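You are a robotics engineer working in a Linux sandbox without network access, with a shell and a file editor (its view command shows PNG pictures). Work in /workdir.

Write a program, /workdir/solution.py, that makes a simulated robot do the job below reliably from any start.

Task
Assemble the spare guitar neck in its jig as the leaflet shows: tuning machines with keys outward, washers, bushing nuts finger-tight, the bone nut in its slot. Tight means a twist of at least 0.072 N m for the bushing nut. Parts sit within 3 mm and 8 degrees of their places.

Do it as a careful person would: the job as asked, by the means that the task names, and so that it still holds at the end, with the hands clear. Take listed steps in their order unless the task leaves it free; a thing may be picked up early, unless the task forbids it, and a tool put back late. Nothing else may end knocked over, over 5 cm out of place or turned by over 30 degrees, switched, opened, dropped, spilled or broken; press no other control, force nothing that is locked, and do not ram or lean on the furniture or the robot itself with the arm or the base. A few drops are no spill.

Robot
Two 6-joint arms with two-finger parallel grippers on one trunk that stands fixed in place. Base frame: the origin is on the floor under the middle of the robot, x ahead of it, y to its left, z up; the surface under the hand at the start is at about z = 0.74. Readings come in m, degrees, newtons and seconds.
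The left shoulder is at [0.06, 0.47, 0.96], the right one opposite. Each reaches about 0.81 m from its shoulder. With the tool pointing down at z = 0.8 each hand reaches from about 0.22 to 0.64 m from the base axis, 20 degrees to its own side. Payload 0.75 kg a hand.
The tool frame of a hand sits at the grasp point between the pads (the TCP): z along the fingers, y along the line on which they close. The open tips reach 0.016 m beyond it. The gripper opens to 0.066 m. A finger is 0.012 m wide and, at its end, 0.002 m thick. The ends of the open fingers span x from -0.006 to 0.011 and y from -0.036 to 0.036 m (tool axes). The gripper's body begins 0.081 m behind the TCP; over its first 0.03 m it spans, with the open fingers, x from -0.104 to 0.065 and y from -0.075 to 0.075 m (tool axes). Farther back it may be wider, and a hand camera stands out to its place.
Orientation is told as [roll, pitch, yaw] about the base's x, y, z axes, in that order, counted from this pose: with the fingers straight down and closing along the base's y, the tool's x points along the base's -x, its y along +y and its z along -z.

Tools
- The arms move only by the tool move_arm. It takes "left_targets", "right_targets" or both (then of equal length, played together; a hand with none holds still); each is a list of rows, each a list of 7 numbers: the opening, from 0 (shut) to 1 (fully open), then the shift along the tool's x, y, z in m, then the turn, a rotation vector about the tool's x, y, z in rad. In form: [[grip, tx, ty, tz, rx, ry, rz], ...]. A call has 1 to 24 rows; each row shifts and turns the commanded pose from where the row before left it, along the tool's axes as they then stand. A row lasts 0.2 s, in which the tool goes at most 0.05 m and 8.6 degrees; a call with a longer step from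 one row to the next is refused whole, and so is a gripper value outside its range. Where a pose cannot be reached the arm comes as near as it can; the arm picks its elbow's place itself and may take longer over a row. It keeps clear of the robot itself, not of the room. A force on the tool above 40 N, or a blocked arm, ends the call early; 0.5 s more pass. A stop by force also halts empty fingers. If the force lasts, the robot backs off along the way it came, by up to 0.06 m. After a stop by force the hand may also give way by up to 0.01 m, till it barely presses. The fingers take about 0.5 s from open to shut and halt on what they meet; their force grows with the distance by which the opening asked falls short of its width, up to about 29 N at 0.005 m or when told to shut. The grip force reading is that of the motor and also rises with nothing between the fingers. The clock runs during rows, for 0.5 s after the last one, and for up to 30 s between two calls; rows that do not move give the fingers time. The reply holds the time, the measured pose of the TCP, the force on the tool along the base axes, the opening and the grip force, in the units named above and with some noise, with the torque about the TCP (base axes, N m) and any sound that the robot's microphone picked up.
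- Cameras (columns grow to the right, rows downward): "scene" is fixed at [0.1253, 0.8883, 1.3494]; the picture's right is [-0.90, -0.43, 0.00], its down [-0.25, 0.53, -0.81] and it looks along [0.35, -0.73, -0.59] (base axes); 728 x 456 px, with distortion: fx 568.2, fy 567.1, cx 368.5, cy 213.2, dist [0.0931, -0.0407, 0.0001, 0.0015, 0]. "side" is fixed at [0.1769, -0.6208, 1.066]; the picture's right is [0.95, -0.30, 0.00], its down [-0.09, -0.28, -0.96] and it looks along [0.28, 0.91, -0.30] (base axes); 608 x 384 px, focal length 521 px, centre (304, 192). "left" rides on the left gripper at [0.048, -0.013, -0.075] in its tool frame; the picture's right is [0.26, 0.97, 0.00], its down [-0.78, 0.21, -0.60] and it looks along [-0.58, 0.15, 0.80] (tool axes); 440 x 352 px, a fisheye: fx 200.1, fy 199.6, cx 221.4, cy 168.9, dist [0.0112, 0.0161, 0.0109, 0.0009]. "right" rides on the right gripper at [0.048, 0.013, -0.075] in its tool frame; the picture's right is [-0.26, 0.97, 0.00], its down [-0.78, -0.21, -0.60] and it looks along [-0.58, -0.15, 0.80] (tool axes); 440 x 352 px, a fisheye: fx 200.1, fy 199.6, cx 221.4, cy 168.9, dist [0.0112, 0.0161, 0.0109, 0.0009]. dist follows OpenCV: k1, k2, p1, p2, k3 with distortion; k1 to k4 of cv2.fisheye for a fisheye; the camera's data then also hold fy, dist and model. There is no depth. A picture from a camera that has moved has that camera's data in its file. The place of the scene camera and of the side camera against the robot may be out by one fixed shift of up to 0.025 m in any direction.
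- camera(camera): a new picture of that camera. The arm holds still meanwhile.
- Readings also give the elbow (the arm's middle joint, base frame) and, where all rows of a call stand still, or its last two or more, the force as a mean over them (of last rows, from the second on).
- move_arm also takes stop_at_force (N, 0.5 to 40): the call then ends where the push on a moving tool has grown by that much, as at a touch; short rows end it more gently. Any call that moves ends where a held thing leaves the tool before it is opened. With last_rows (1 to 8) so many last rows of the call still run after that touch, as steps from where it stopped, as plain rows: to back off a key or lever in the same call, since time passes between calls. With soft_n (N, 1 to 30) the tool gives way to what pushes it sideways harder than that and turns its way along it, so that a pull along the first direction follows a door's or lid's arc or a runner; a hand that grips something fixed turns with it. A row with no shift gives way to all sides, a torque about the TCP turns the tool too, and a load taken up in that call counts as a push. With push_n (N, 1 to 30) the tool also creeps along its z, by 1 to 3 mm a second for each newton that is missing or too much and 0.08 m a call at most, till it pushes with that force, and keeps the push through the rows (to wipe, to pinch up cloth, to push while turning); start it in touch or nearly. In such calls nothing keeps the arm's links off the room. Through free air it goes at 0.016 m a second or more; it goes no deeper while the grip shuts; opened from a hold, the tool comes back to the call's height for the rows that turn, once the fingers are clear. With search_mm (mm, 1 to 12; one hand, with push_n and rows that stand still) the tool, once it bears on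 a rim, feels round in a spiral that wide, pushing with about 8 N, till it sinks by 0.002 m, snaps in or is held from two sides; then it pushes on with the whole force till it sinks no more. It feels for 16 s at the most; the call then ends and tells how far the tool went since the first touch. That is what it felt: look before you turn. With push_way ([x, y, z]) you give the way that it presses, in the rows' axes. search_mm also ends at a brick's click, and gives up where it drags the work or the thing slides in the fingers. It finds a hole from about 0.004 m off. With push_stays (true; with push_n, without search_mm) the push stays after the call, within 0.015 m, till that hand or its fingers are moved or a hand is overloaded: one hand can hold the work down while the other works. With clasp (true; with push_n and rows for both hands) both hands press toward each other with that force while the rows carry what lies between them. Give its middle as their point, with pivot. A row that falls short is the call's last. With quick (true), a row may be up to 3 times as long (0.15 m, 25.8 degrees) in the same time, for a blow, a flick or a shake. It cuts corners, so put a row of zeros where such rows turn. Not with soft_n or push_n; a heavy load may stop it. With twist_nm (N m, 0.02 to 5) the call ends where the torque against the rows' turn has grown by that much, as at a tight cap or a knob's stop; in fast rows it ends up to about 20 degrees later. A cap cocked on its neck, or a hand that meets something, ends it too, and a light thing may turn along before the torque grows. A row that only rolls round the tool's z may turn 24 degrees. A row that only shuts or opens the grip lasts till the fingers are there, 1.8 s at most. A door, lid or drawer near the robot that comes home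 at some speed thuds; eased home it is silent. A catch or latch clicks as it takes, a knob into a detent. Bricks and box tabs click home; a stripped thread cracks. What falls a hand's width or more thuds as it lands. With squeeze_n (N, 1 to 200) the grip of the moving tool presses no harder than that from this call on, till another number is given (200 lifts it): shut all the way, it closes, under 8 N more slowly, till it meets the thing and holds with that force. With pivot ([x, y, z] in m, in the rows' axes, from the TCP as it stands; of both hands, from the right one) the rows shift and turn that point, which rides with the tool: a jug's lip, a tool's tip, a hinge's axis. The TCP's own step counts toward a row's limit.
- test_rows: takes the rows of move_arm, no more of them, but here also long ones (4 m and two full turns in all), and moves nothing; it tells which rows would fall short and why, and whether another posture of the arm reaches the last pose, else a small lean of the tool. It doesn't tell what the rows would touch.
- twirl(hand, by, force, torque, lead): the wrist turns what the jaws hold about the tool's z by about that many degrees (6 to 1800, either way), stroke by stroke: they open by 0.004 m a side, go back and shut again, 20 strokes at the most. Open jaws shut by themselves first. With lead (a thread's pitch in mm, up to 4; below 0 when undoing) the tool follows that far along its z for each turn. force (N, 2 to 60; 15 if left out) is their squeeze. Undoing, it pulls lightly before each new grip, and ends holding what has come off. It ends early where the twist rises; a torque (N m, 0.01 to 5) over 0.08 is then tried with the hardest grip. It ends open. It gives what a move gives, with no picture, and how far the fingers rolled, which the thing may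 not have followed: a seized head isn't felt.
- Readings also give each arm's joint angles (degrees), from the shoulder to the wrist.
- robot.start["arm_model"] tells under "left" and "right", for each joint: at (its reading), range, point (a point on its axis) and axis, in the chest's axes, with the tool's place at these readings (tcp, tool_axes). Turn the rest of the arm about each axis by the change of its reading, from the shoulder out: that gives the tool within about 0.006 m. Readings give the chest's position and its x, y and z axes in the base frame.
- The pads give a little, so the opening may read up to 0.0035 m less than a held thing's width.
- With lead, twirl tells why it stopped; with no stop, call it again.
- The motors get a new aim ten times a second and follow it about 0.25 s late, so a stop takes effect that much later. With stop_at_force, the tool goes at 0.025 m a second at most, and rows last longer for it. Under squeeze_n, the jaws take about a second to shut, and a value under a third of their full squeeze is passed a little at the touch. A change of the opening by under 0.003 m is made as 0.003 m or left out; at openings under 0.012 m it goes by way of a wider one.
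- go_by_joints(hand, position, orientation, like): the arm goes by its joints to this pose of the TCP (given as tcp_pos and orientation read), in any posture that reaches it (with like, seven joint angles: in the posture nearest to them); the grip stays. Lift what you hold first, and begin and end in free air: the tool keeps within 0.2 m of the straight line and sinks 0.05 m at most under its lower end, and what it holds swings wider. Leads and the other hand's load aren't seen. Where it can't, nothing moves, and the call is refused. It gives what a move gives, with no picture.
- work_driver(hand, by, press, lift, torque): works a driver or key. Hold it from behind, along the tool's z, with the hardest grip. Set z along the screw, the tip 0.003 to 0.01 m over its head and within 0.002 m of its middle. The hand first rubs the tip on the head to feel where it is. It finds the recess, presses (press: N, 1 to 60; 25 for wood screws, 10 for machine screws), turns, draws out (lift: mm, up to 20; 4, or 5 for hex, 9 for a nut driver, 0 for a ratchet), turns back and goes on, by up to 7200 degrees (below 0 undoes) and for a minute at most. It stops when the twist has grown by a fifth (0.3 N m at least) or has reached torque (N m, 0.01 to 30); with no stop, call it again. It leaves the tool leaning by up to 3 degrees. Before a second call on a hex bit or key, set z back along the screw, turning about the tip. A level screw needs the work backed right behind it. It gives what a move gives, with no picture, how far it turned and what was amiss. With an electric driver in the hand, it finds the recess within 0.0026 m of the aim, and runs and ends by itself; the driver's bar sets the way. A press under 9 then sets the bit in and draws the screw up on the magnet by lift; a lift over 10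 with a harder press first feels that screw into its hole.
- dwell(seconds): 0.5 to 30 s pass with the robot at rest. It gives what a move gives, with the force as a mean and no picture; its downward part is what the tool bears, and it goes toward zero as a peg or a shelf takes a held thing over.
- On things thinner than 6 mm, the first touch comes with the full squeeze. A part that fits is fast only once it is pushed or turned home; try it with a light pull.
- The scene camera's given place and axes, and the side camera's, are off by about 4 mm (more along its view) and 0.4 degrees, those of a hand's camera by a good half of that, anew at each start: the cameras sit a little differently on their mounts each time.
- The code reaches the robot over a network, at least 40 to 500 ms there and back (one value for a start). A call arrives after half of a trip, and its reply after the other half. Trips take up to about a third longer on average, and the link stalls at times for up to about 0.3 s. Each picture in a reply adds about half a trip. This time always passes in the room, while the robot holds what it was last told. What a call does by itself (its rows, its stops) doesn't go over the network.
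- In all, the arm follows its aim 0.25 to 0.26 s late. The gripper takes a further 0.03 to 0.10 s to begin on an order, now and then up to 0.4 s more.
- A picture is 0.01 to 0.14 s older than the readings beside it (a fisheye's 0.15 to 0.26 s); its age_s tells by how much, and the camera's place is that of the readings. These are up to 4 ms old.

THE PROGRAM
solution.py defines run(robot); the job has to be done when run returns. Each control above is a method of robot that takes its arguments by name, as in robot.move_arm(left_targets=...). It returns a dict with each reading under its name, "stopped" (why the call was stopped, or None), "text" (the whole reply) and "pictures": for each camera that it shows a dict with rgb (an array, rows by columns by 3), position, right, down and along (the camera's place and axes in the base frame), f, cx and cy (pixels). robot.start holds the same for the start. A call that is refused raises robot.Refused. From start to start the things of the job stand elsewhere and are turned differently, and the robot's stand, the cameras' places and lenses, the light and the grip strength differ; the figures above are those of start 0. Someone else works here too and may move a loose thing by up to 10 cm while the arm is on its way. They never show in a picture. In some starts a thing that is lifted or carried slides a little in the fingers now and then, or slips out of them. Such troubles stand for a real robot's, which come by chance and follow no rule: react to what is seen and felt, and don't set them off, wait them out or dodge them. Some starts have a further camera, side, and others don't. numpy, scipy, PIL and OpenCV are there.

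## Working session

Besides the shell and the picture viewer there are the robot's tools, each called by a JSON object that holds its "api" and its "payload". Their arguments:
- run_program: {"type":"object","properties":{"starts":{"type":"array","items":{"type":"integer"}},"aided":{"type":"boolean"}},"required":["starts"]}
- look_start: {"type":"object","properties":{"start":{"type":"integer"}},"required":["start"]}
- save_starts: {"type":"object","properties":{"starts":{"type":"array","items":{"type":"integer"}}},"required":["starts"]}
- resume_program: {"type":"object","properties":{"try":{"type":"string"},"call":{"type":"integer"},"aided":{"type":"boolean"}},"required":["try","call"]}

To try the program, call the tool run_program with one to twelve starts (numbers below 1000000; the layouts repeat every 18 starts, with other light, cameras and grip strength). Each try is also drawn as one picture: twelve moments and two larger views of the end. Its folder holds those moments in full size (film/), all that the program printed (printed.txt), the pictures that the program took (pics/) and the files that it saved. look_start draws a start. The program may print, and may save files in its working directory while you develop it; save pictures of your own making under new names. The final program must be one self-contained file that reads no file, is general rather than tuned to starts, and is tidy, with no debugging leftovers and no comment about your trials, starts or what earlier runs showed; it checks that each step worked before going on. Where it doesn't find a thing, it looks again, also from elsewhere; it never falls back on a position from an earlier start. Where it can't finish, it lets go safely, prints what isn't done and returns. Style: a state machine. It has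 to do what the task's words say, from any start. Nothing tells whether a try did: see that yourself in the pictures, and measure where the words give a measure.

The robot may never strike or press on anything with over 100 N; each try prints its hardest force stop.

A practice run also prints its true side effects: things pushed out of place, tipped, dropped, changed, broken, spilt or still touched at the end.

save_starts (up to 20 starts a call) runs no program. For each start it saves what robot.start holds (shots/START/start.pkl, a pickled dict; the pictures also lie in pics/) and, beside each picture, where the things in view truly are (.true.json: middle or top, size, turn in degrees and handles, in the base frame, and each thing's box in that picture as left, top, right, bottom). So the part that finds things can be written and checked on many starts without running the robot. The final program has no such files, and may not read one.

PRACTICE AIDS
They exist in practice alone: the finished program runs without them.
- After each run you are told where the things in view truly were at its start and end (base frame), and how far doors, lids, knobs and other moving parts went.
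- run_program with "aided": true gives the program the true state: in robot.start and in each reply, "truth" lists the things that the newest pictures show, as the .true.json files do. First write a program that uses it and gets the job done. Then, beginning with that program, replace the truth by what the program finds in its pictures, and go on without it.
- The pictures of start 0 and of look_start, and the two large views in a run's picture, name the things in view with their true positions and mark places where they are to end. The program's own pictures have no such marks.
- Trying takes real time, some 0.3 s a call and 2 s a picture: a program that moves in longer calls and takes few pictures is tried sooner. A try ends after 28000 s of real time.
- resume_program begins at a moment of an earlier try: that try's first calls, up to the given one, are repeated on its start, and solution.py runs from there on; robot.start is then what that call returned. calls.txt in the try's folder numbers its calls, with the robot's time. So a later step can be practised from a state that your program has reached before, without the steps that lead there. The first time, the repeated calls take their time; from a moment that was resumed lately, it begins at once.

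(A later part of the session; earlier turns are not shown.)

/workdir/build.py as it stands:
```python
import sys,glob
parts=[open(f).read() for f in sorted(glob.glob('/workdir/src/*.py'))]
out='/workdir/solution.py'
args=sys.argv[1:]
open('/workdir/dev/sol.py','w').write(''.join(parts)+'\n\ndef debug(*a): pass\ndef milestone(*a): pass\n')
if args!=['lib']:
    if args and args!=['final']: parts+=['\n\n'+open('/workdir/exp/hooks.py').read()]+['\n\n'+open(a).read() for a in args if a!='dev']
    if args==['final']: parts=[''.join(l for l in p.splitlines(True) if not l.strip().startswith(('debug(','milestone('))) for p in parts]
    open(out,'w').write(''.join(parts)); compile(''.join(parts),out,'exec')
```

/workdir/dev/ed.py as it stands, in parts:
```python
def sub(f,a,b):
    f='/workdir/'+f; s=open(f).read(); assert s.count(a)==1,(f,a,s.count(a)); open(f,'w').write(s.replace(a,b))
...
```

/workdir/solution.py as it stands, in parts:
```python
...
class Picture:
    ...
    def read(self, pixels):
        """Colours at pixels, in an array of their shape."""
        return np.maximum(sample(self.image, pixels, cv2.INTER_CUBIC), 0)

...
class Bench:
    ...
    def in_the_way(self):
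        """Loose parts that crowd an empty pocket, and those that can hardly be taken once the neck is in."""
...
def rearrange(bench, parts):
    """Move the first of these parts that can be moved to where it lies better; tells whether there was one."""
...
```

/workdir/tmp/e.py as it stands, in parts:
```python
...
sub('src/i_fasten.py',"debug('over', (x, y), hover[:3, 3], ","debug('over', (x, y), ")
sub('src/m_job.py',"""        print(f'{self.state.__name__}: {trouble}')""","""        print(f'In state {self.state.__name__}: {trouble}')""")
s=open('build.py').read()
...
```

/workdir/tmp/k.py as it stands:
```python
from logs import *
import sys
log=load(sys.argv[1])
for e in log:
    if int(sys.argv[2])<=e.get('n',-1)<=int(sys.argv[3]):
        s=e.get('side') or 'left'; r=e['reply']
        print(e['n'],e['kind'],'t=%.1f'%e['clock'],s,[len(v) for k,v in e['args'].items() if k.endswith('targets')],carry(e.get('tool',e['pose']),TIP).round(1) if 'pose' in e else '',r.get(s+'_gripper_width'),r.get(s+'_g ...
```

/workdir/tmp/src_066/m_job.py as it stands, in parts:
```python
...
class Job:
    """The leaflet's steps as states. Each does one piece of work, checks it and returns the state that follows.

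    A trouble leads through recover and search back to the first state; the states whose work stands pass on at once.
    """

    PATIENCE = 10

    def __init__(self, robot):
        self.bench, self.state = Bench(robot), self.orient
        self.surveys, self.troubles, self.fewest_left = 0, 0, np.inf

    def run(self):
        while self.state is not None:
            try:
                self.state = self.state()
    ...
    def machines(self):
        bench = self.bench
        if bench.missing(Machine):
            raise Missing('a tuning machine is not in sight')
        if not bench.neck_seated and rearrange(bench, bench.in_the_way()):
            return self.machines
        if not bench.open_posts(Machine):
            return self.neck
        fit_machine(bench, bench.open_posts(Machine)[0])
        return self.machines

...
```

```bash
cd /workdir && grep -v "hover\|sight" runs/069_start394/debug.txt | cut -c1-140; echo; grep -v "hover\|sight\|== state" runs/070_start377/debug.txt | cut -c1-140; dev/py tmp/k.py 070_start377 451 461 | cut -c1-150; echo; for r in 062_start364 062_start373 062_start374 062_start376 066_start381 066_start385 066_start390 066_start391 066_start393; do awk '/fetch/{on=($0 ~ /washer \[.*\] 35 /)} on && /in hand|TROUBLE/{printf "%s | ", substr($0,1,70)} END{print ""}' runs/$r/debug.txt; done
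```

```text
0 fetch washer [-103.3   -5.1   12.3] 35 (-23.0, 0.0) right -15 None
768 landed [ 0.4 -0.3 -0.8]
770 picked [ 1.6 -4.3  3.5] 0.9
770 TROUBLE washers Trouble('a washer has tipped up between the fingers')
770 == state (9, 'recover', 1) t=1415
777 put down [-65.8 -75.9   6.7] 65
779 == state (9, 'search', 1) t=1431
783 found washer [-72.2 -78.2  -0. ] 0 108
783 == state (9, 'orient', 1) t=1437
783 fetch washer [-146.1   45.9    7.7] 0 (-23.0, 0.0) right 0 None
791 landed [ 0.1  0.1 -0.1]
793 picked [-0.   0.1  0. ] 14.4
795 in hand [-0.  -0.1 -0.  -0.  -0.  -0. ] 163 167
797 in hand [-0.  -0.1 -0.   0.  -0.   0. ] 180 187
801 over (-0.8, 0.6) [-0.7 -0.  -6.3]
805 washer (-23.0, 0.0) [-0.3  0.6 -0. ] 119
805 == state (8, 'washers', 0) t=1467
805 fetch washer [-72.2 -78.2  -0. ] 0 (-23.0, -40.0) right 0 None
819 landed [-0.6  0.4 -0.8]
821 picked [-1.  -0.2 -0.7] 14.4
823 in hand [ 0.8  0.3  0.4 -0.  -0.   0. ] 205 204
825 in hand [ 0. -0.  0.  0.  0.  0.] 165 167
829 over (-0.8, 0.6) [-0.9  0.1 -6.4]
833 washer (-23.0, -40.0) [0.  0.2 0.2] 107
833 == state (7, 'washers', 0) t=1501

0 fetch washer [-103.8   32.8   12.3] 35 (23.0, 40.0) left -11 None
455 landed [-0.6 -0.3 -1.9]
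456 picked [ 0.  -0.1 -1.8] 14.4
458 in hand [ 0.  -0.1  0.1 -0.   0.   0. ] 96 96
460 TROUBLE washers Stopped('stopped in row 8 (left hand): the held thing left the tool; the commanded pose is now the measured one')
468 found washer [-83.8   9.6  -0. ] 0 205
468 fetch washer [-114.3  103.9   16. ] 0 (23.0, 40.0) left 20 None
482 landed [-0.4  0.7 -3. ]
483 picked [-0.9 -0.6 -3. ] 14.7
485 in hand [-0.1 -0.2 -0.1 -0.   0.   0. ] 157 161
488 in hand [-0.  0. -0.  0.  0. -0.] 163 166
492 over (-0.8, 0.6) [-2.   0.7 -7.4]
496 washer (23.0, 40.0) [-0.1  0.9  0.1] 102
496 fetch washer [-151.1   -5.4   12.3] 35 (23.0, 0.0) right -15 None
499 rivals []
499 TROUBLE washers Trouble('a washer is not where it was')
508 found washer [-143.9  -36.5    7.7] 0 178
508 fetch washer [-114.4   68.2   16. ] 0 (23.0, 0.0) right 20 None
522 landed [ 0.  -0.  -1.9]
523 picked [ 0.7 -0.1 -1.7] 14.7
525 in hand [ 0.4  0.2  0.4  0.   0.  -0. ] 138 150
527 in hand [ 0.2 -0.   0.2  0.   0.  -0. ] 140 144
531 over (-0.8, 0.6) [-1.2 -0.  -6.2]
535 washer (23.0, 0.0) [-0.2  0.4 -0.1] 99
535 fetch washer [-83.8   9.6  -0. ] 0 (23.0, -40.0) right 0 None
549 landed [-0.  -0.3 -0.4]
551 picked [ 0.2  0.2 -0.2] 14.6
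553 in hand [ 0.4  0.1  0.2 -0.   0.   0. ] 175 182
556 in hand [ 0.2 -0.1  0.1 -0.   0.   0. ] 103 109
560 over (-0.8, 0.6) [-0.4  0.2 -6.4]
564 washer (23.0, -40.0) [-0.1 -0.5  0. ] 107
564 fetch washer [-114.2  139.9   16. ] 0 (-23.0, 40.0) left 8 None
573 landed [-0.4 -0.1 -2.3]
574 picked [-0.   0.4 -2.3] 14.4
576 in hand [ 0.4 -0.1  0.3  0.  -0.  -0. ] 116 125
578 in hand [ 0.2 -0.1  0.1  0.   0.  -0. ] 121 121
584 over (-0.8, 0.6) [-1.3  0.5 -6.5]
588 washer (-23.0, 40.0) [ 0.2  1.  -0.1] 117
588 fetch washer [-114.3  -40.2   16. ] 0 (-23.0, 0.0) right 8 None
597 landed [-0.2  0.  -2.5]
598 picked [ 0.1 -0.2 -2.3] 14.3
600 in hand [-0.2  0.1 -0.1  0.   0.   0. ] 149 149
602 in hand [-0.1  0.  -0.1  0.  -0.  -0. ] 116 117
608 over (-0.8, 0.6) [-1.4  0.3 -6.9]
612 washer (-23.0, 0.0) [ 1.1 -0.1  0.4] 121
612 fetch washer [-143.9  -36.5    7.7] 0 (-23.0, -40.0) right 0 None
632 landed [0.3 0.2 0.3]
634 picked [ 1.4 -0.4  0.9] 14.7
636 in hand [ 0.  -0.1  0.  -0.  -0.   0. ] 128 136
638 in hand [-0.2  0.1 -0.1 -0.   0.  -0. ] 122 122
642 over (-0.8, 0.6) [-0.5 -0.1 -5.4]
646 washer (-23.0, -40.0) [-0.3  0.4  0.2] 119
451 camera t=809.5 left [] [-98.4  34.7  29.2] None None None []
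452 go_by_joints t=810.6 left [] [-101.    34.6   17.4] 0.0209 0.0 [-11.6, 12.5, 2.3] []
453 move_arm t=811.4 left [1] [-100.    34.9   17.4] 0.0209 0.0 [-12.2, 11.8, 1.0] []
454 go_by_joints t=812.4 left [] [-101.    34.2   10. ] 0.0209 0.0 [-12.8, 13.3, 2.6] []
455 move_arm t=813.2 left [1] [-101.3   34.1   10.3] 0.0209 0.1 [-12.3, 12.4, 2.2] []
456 move_arm t=814.6 left [3] [-101.1   34.4   10.4] 0.0144 24.7 [-11.9, 12.5, 2.2] []
457 move_arm t=816.2 left [5] [-98.8  32.4  31. ] 0.0144 24.7 [12.3, -14.4, -3.1] []
458 camera t=816.2 left [] [-99.1  32.5  31.1] None None None []
459 move_arm t=819.4 left [24]  0.0 19.6 [4.9, -5.0, 0.1] ['stopped in row 8 (left hand): the held thing left the tool; the commanded pose is now the 
460 go_by_joints t=820.2 left [] [-57.3  33.7  62.9] 0.0 19.7 [-7.7, 9.3, -0.2] []
461 move_arm t=821.2 left [2] [-57.2  33.7  63.1] 0.0 19.5 [-7.2, 8.3, -0.6] []

600 in hand [-0.6 -0.  -0.6 -0.  -0.   0. ] 123 138 | 602 in hand [-0.5  0.1 -0.3 -0.   4.1  0. ] 171 171 | 633 in hand [-0.2  0.2 -0.2  0.  -0.  -0. ] 71 75 | 635 in hand [ 0.1 -0.   0.1 -0.  -0.   0. ] 128 137 | 
780 in hand [ 0.1 -0.   0.1 -0.   0.   0. ] 94 105 | 782 TROUBLE washers Stopped('stopped in row 7 (right hand): the held t | 
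549 in hand [ 0.4 -0.1  0.7  0.   0.  -0. ] 109 114 | 551 in hand [-0.1  0.2 -0.3 -0.  -0.  -0. ] 123 123 | 
881 in hand [ 0.4 -0.1  0.4 -0.  -0.  -0. ] 86 87 | 884 in hand [-0.   0.1 -0.   0.   0.  -0. ] 148 154 | 
609 in hand [ 0.1  0.   0.1 -0.   0.  -0. ] 149 150 | 612 in hand [-0.4 -0.  -0.4 -0.  -0.  -0. ] 152 155 | 
509 in hand [ 0.6  0.   0.6 -0.  -0.  -0. ] 132 136 | 511 in hand [-0.4  0.  -0.4 -0.  -0.   0. ] 164 167 | 
528 in hand [ 0.2  0.1  0.2 -0.   0.   0. ] 104 114 | 531 in hand [-0.  -0.1 -0.   0.   0.   0. ] 129 134 | 
657 in hand [ 0.2  0.1  0.2  0.  -0.  -0. ] 74 79 | 659 TROUBLE washers Stopped('stopped in row 9 (right hand): the held t | 
681 in hand [0.2 0.3 0.2 0.  0.  0. ] 97 99 | 683 in hand [-0.2  0.2 -0.2  0.   0.  -0. ] 140 141 | 
```

```bash
cd /workdir && cat > tmp/edit3.py <<'E'
from ed import sub
sub('src/m_job.py',"    PATIENCE = 10\n","    PATIENCE, MOST_CLEARINGS = 10, 30\n")
sub('src/m_job.py',"self.surveys, self.troubles, self.fewest_left = 0, 0, np.inf","self.surveys, self.clearings, self.troubles, self.fewest_left = 0, 0, 0, np.inf")
sub('src/m_job.py',"""        if not bench.neck_seated and rearrange(bench, bench.in_the_way()):
""","""        if not bench.neck_seated and self.clearings < self.MOST_CLEARINGS and rearrange(bench, bench.in_the_way()):
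            self.clearings += 1
""")
E
dev/py tmp/edit3.py && cp -r src tmp/src_071 && python3 build.py lib && python3 build.py final && wc -l solution.py && awk 'length>120' solution.py | wc -l; grep -n -i "debug\|milestone\|open(\|pickle\|truth\|trial\|start [0-9]\|earlier run\|TODO\|print(" solution.py; sed -n 1,40p solution.py; python3 - <<'E'
import ast,builtins,symtable
src=open('/workdir/solution.py').read(); t=ast.parse(src)
top=symtable.symtable(src,'s','exec'); defined={s.get_name() for s in top.get_symbols() if s.is_assigned() or s.is_imported() or s.is_namespace()}
used=set()
def walk(tb):
    for s in tb.get_symbols():
        if s.is_referenced() and (s.is_global() or tb is top): used.add(s.get_name())
        if tb.get_type()=='function' and s.is_local() and s.is_assigned() and not s.is_referenced() and s.get_name()!='_' and not any(c.lookup(s.get_name()).is_free() for c in tb.get_children() if s.get_name() in c.get_identifiers()): print('unused local',tb.get_name(),s.get_name())
    for c in tb.get_children(): walk(c)
walk(top)
print('undefined',used-defined-set(dir(builtins))); print('unused',defined-used)
E
```

```text
2884 solution.py
0
2783:            print('Not done:', item)
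2786:        print(f'In state {self.state.__name__}: {trouble}')
"""Assemble the spare guitar neck in its jig.

Lengths are in millimetres and poses are 4 x 4 matrices. The world frame is the jig's: its origin lies on the
table under the middle of the pocket plate, y points to the heel's cradle and z up.
"""
import copy
import functools
import itertools

import cv2
import numpy as np
from scipy.optimize import linear_sum_assignment
from scipy.spatial.transform import Rotation

X, Y, Z = np.eye(3)


class Trouble(Exception):
    """A step did not work out; it may be tried again."""


class Stopped(Trouble):
    """The robot ended a move early."""


class Missing(Trouble):
    """No part of the kind that comes next is known."""


# ---------------------------------------------------------------- poses

def shift(x=0.0, y=0.0, z=0.0):
    pose = np.eye(4)
    pose[:3, 3] = x, y, z
    return pose


def turn(axis, degrees):
    pose = np.eye(4)
    pose[:3, :3] = cv2.Rodrigues(np.radians(degrees) * np.asarray(axis, float))[0]
unused local _pixels scale
unused local gradient pixels
unused local __init__ pairs
unused local make_jig pocket
unused local align owner
unused local align fits
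unused local search_body free
unused local hide_fingers sign
unused local hand_points depths
unused local absorb_edges identity
unused local eased ramp
unused local makeshifts height
unused local makeshifts middle
unused local pinches grasp
unused local convey relief
unused local convey share
unused local check_machines pictures
unused local start_nut attempt
unused local cluttered_tiles local
unused local shaded_right swatch
undefined set()
unused {'run'}
```

{"api": "run_program", "payload": {"starts": [400,401]}}

```text
start 400: the program ran to its end; ended at 3248 s after 1590 calls; force stops 0; side effects: none; picture: runs/071_start400/film.png
truly, at the start (base frame, m): guitar neck middle [0.633, 0.215, 0.775], turned -90.0 degrees; tuning machine middle [0.401, 0.576, 0.76], turned 65.0 degrees; washer middle [0.385, 0.115, 0.749], turned -91.0 degrees; tuning machine middle [0.368, 0.233, 0.76], turned -128.0 degrees; washer middle [0.403, 0.079, 0.757], turned -90.0 degrees; tuning machine middle [0.449, 0.151, 0.76], turned -149.0 degrees; washer middle [0.368, 0.043, 0.754], turned -97.0 degrees; tuning machine middle [0.374, 0.295, 0.76], turned -91.0 degrees; washer middle [0.374, 0.005, 0.749], turned -80.0 degrees; tuning machine middle [0.452, 0.487, 0.76], turned -48.0 degrees; washer middle [0.389, -0.028, 0.749], turned -88.0 degrees; tuning machine middle [0.438, 0.343, 0.76], turned 14.0 degrees; washer middle [0.37, -0.064, 0.753], turned -84.0 degrees; bone nut middle [0.383, -0.103, 0.76], turned -90.0 degrees; bushing nut middle [0.442, 0.391, 0.746], turned 173.0 degrees; bushing nut middle [0.504, -0.163, 0.746], turned -18.0 degrees
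truly, at the end (base frame, m): guitar neck middle [0.517, 0.215, 0.783], turned -90.0 degrees; tuning machine middle [0.554, -0.025, 0.78], turned -90.0 degrees; washer middle [0.494, 0.015, 0.786], turned -137.0 degrees; tuning machine middle [0.48, -0.025, 0.78], turned 89.0 degrees; tuning machine middle [0.48, -0.065, 0.78], turned 89.0 degrees; washer middle [0.54, 0.015, 0.786], turned -138.0 degrees; tuning machine middle [0.48, 0.015, 0.78], turned 89.0 degrees; tuning machine middle [0.554, -0.065, 0.78], turned -91.0 degrees; washer middle [0.494, -0.025, 0.786], turned 148.0 degrees; tuning machine middle [0.554, 0.015, 0.78], turned -91.0 degrees; washer middle [0.54, -0.025, 0.786], turned -45.0 degrees; bone nut middle [0.515, 0.072, 0.795], turned -90.0 degrees; bushing nut middle [0.494, 0.015, 0.785], turned 89.0 degrees; bushing nut middle [0.54, -0.025, 0.785], turned 46.0 degrees; bushing nut middle [0.494, -0.025, 0.785], turned 89.0 degrees; bushing nut middle [0.54, 0.015, 0.785], turned -29.0 degrees
In state washers: the fingers have missed a washer

start 401: the program ran to its end; ended at 3741 s after 1655 calls; force stops 0; side effects: none; picture: runs/071_start401/film.png
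truly, at the start (base frame, m): guitar neck middle [0.533, 0.115, 0.775], turned -90.0 degrees; tuning machine middle [0.33, 0.478, 0.76], turned -96.0 degrees; washer middle [0.284, 0.026, 0.749], turned -83.0 degrees; tuning machine middle [0.256, 0.248, 0.76], turned 80.0 degrees; washer middle [0.279, -0.012, 0.749], turned -98.0 degrees; tuning machine middle [0.352, 0.238, 0.76], turned 43.0 degrees; washer middle [0.316, -0.043, 0.749], turned -92.0 degrees; tuning machine middle [0.244, 0.38, 0.76], turned 63.0 degrees; washer middle [0.282, -0.087, 0.749], turned -103.0 degrees; tuning machine middle [0.239, 0.116, 0.76], turned -135.0 degrees; washer middle [0.286, -0.124, 0.749], turned -84.0 degrees; tuning machine middle [0.323, 0.099, 0.76], turned -112.0 degrees; washer middle [0.273, -0.162, 0.749], turned -88.0 degrees; bone nut middle [0.283, -0.203, 0.76], turned -90.0 degrees; bushing nut middle [0.469, 0.01, 0.746], turned 115.0 degrees; bushing nut middle [0.269, -0.229, 0.754], turned -174.0 degrees
truly, at the end (base frame, m): guitar neck middle [0.418, 0.115, 0.783], turned -90.0 degrees; tuning machine middle [0.454, -0.125, 0.78], turned -90.0 degrees; washer middle [0.44, -0.165, 0.786], turned -170.0 degrees; tuning machine middle [0.38, -0.085, 0.78], turned 89.0 degrees; washer middle [0.44, -0.125, 0.786], turned -117.0 degrees; tuning machine middle [0.38, -0.125, 0.78], turned 89.0 degrees; washer middle [0.394, -0.085, 0.786], turned -66.0 degrees; tuning machine middle [0.454, -0.165, 0.78], turned -91.0 degrees; tuning machine middle [0.454, -0.085, 0.78], turned -91.0 degrees; tuning machine middle [0.38, -0.164, 0.78], turned 89.0 degrees; bone nut middle [0.418, -0.027, 0.795], turned -90.0 degrees; bushing nut middle [0.44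, -0.125, 0.785], turned 12.0 degrees; bushing nut middle [0.394, -0.085, 0.785], turned 19.0 degrees; bushing nut middle [0.44, -0.165, 0.785], turned -173.0 degrees
In state nuts: no loose bushing nut is in sight
```

View /workdir/runs/071_start400/film.png

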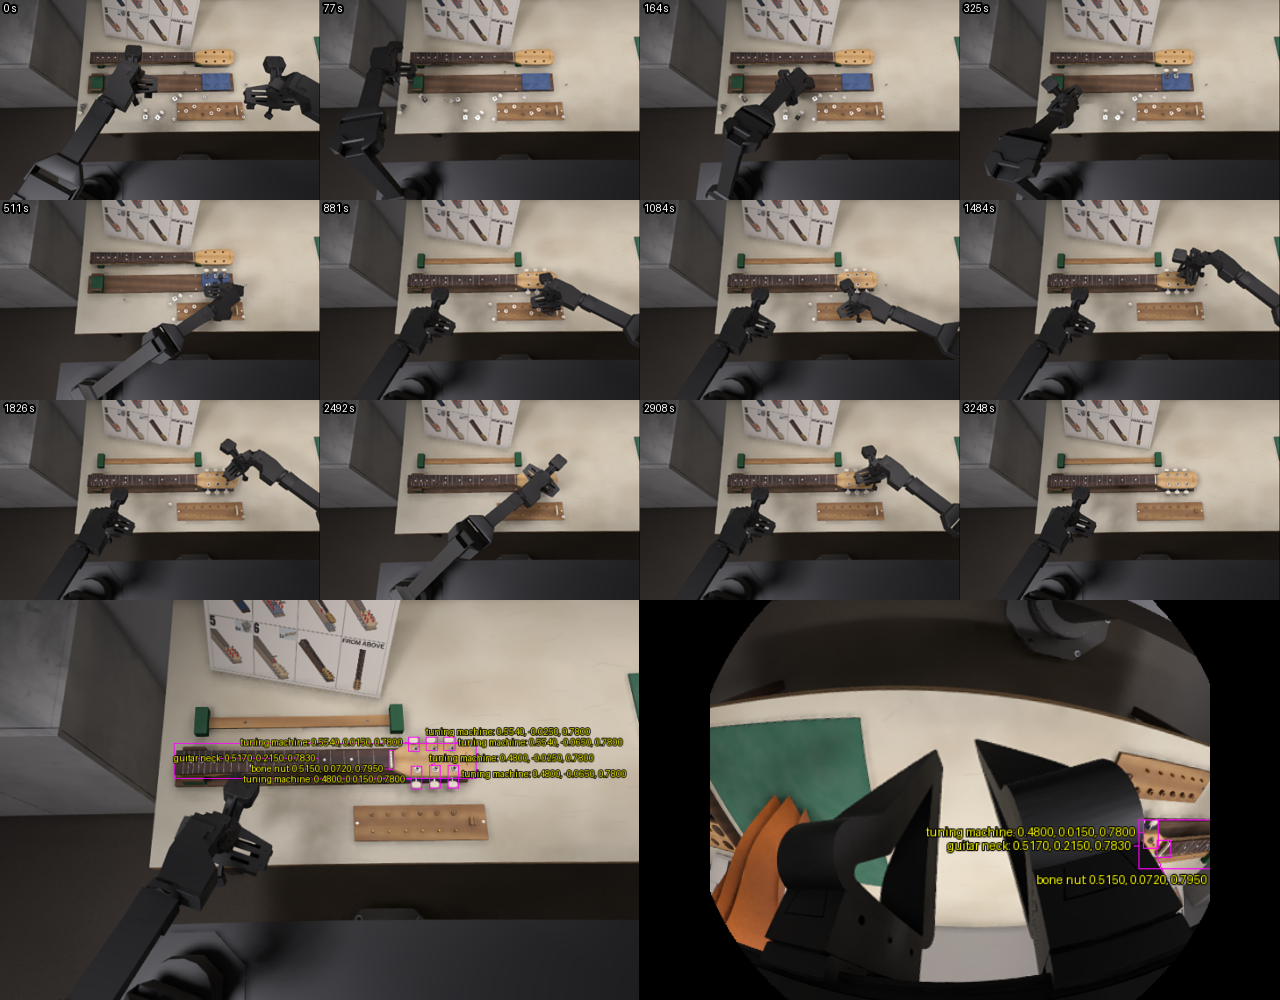

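```bash
cd /workdir && cp solution.py tmp/final_071.py; ps aux --sort=-%cpu | head -4 | cut -c1-150; cat src/j_bone.py; ls runs/071_start400/film
```

```text
USER       PID %CPU %MEM    VSZ   RSS TTY      STAT START   TIME COMMAND
root      8195  0.9  0.0      0     0 ?        I    03:53   8:33 [kdamond.0]
root         1  0.7  0.4  71136 18184 ?        S<Ll Dec25  10:02 /process_api --firecracker-init --addr 0.0.0.0:2024 --max-ws-buffer-size 32768 --bloc


# ---------------------------------------------------------------- the bone nut

LIP = LIP_TOP - SLOT_FLOOR


def slot_pose(bench):
    return bench.neck.pose @ shift(0, np.mean(SLOT), SLOT_FLOOR)


def seat_bone(bench, arm):
    """Set the bone nut on the slot's lip, slide it against the fretboard's end and work it down there."""
    def tool(x, y, z, yaw=0.0):
        return slot_pose(bench) @ upright(x, y, z, yaw) @ inverse(arm.held)

    def offset():
        return (inverse(slot_pose(bench)) @ arm.load_pose)[:3, 3]

    convey(bench, arm, arm.standoff(tool(0, -3.5, LIP)))
    for attempt, back in enumerate((-3.5, -3.5, -5, -2.5, -6)):
        check_hand(bench, arm)
        arm.land(tool(0, back, LIP), 1.0, press=1.5)
        debug('bone landed', offset())
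        arm.work([tool(0, 4 + attempt, LIP - 2)], pace=1.5)
        debug('bone pushed', offset())
        wiggle = [tool(-1.5, 3, -3, yaw * (1 + attempt / 2)) for yaw in (0, 1.2, -1.2, 0.8, -0.8, 0)]
        arm.work(wiggle + [tool(-1.5, 0, -5)], pace=3)
        debug('bone down', offset())
        if offset()[2] < LIP - 1.7 and abs(offset()[1]) < 2.5 + attempt / 4:
            break
        arm.slide(arm.standoff(tool(0, back, LIP)))
    else:
        raise Trouble('the bone nut does not go into its slot')
    aim = np.array([-1.5, offset()[1], -1.0])
    for _ in range(8):
        if abs(offset()[0]) < 0.8:
            break
        aim[0] -= 0.7 * np.clip(offset()[0], -1.5, 1.5)
        arm.work([tool(*aim)], pace=1.0)
        debug('bone centred', offset())
    arm.stay()
    arm.load.pose = slot_pose(bench) @ shift(offset()[0])
    release(bench, arm)


def fit_bone(bench):
    model = Bone(np.eye(4))
    arm, _ = fetch(bench, Bone, [None], lambda _, arm, grasp: bench.merit(
        arm, model, grasp, [slot_pose(bench) @ shift(0, y, z) for y, z in ((-5, LIP), (5, 0))]))
    bone = arm.load
    seat_bone(bench, arm)
    pictures = [bench.look(arm)] + look_over(bench, [slot_pose(bench)[:3, 3]], 50, 130)
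    if not (sight(pictures, bone, (1, 1, 1, 3, 1, 1)) and shaded_right(pictures, bone)):
        bench.lose(bone)
        raise Trouble('the bone nut has missed its slot')
    off = inverse(slot_pose(bench)) @ bone.pose
    debug('bone', off[:3, 3], tilt_of(off), heading(off))
    if norm(off[:3, 3]) > 2.2 or tilt_of(off) > 7:
        raise Trouble('the bone nut is not down in its slot')
    bone.done = True
00_0s.png
01_77s.png
02_164s.png
03_325s.png
04_511s.png
05_881s.png
06_1084s.png
07_1484s.png
08_1826s.png
09_2492s.png
10_2908s.png
11_3248s.png
```

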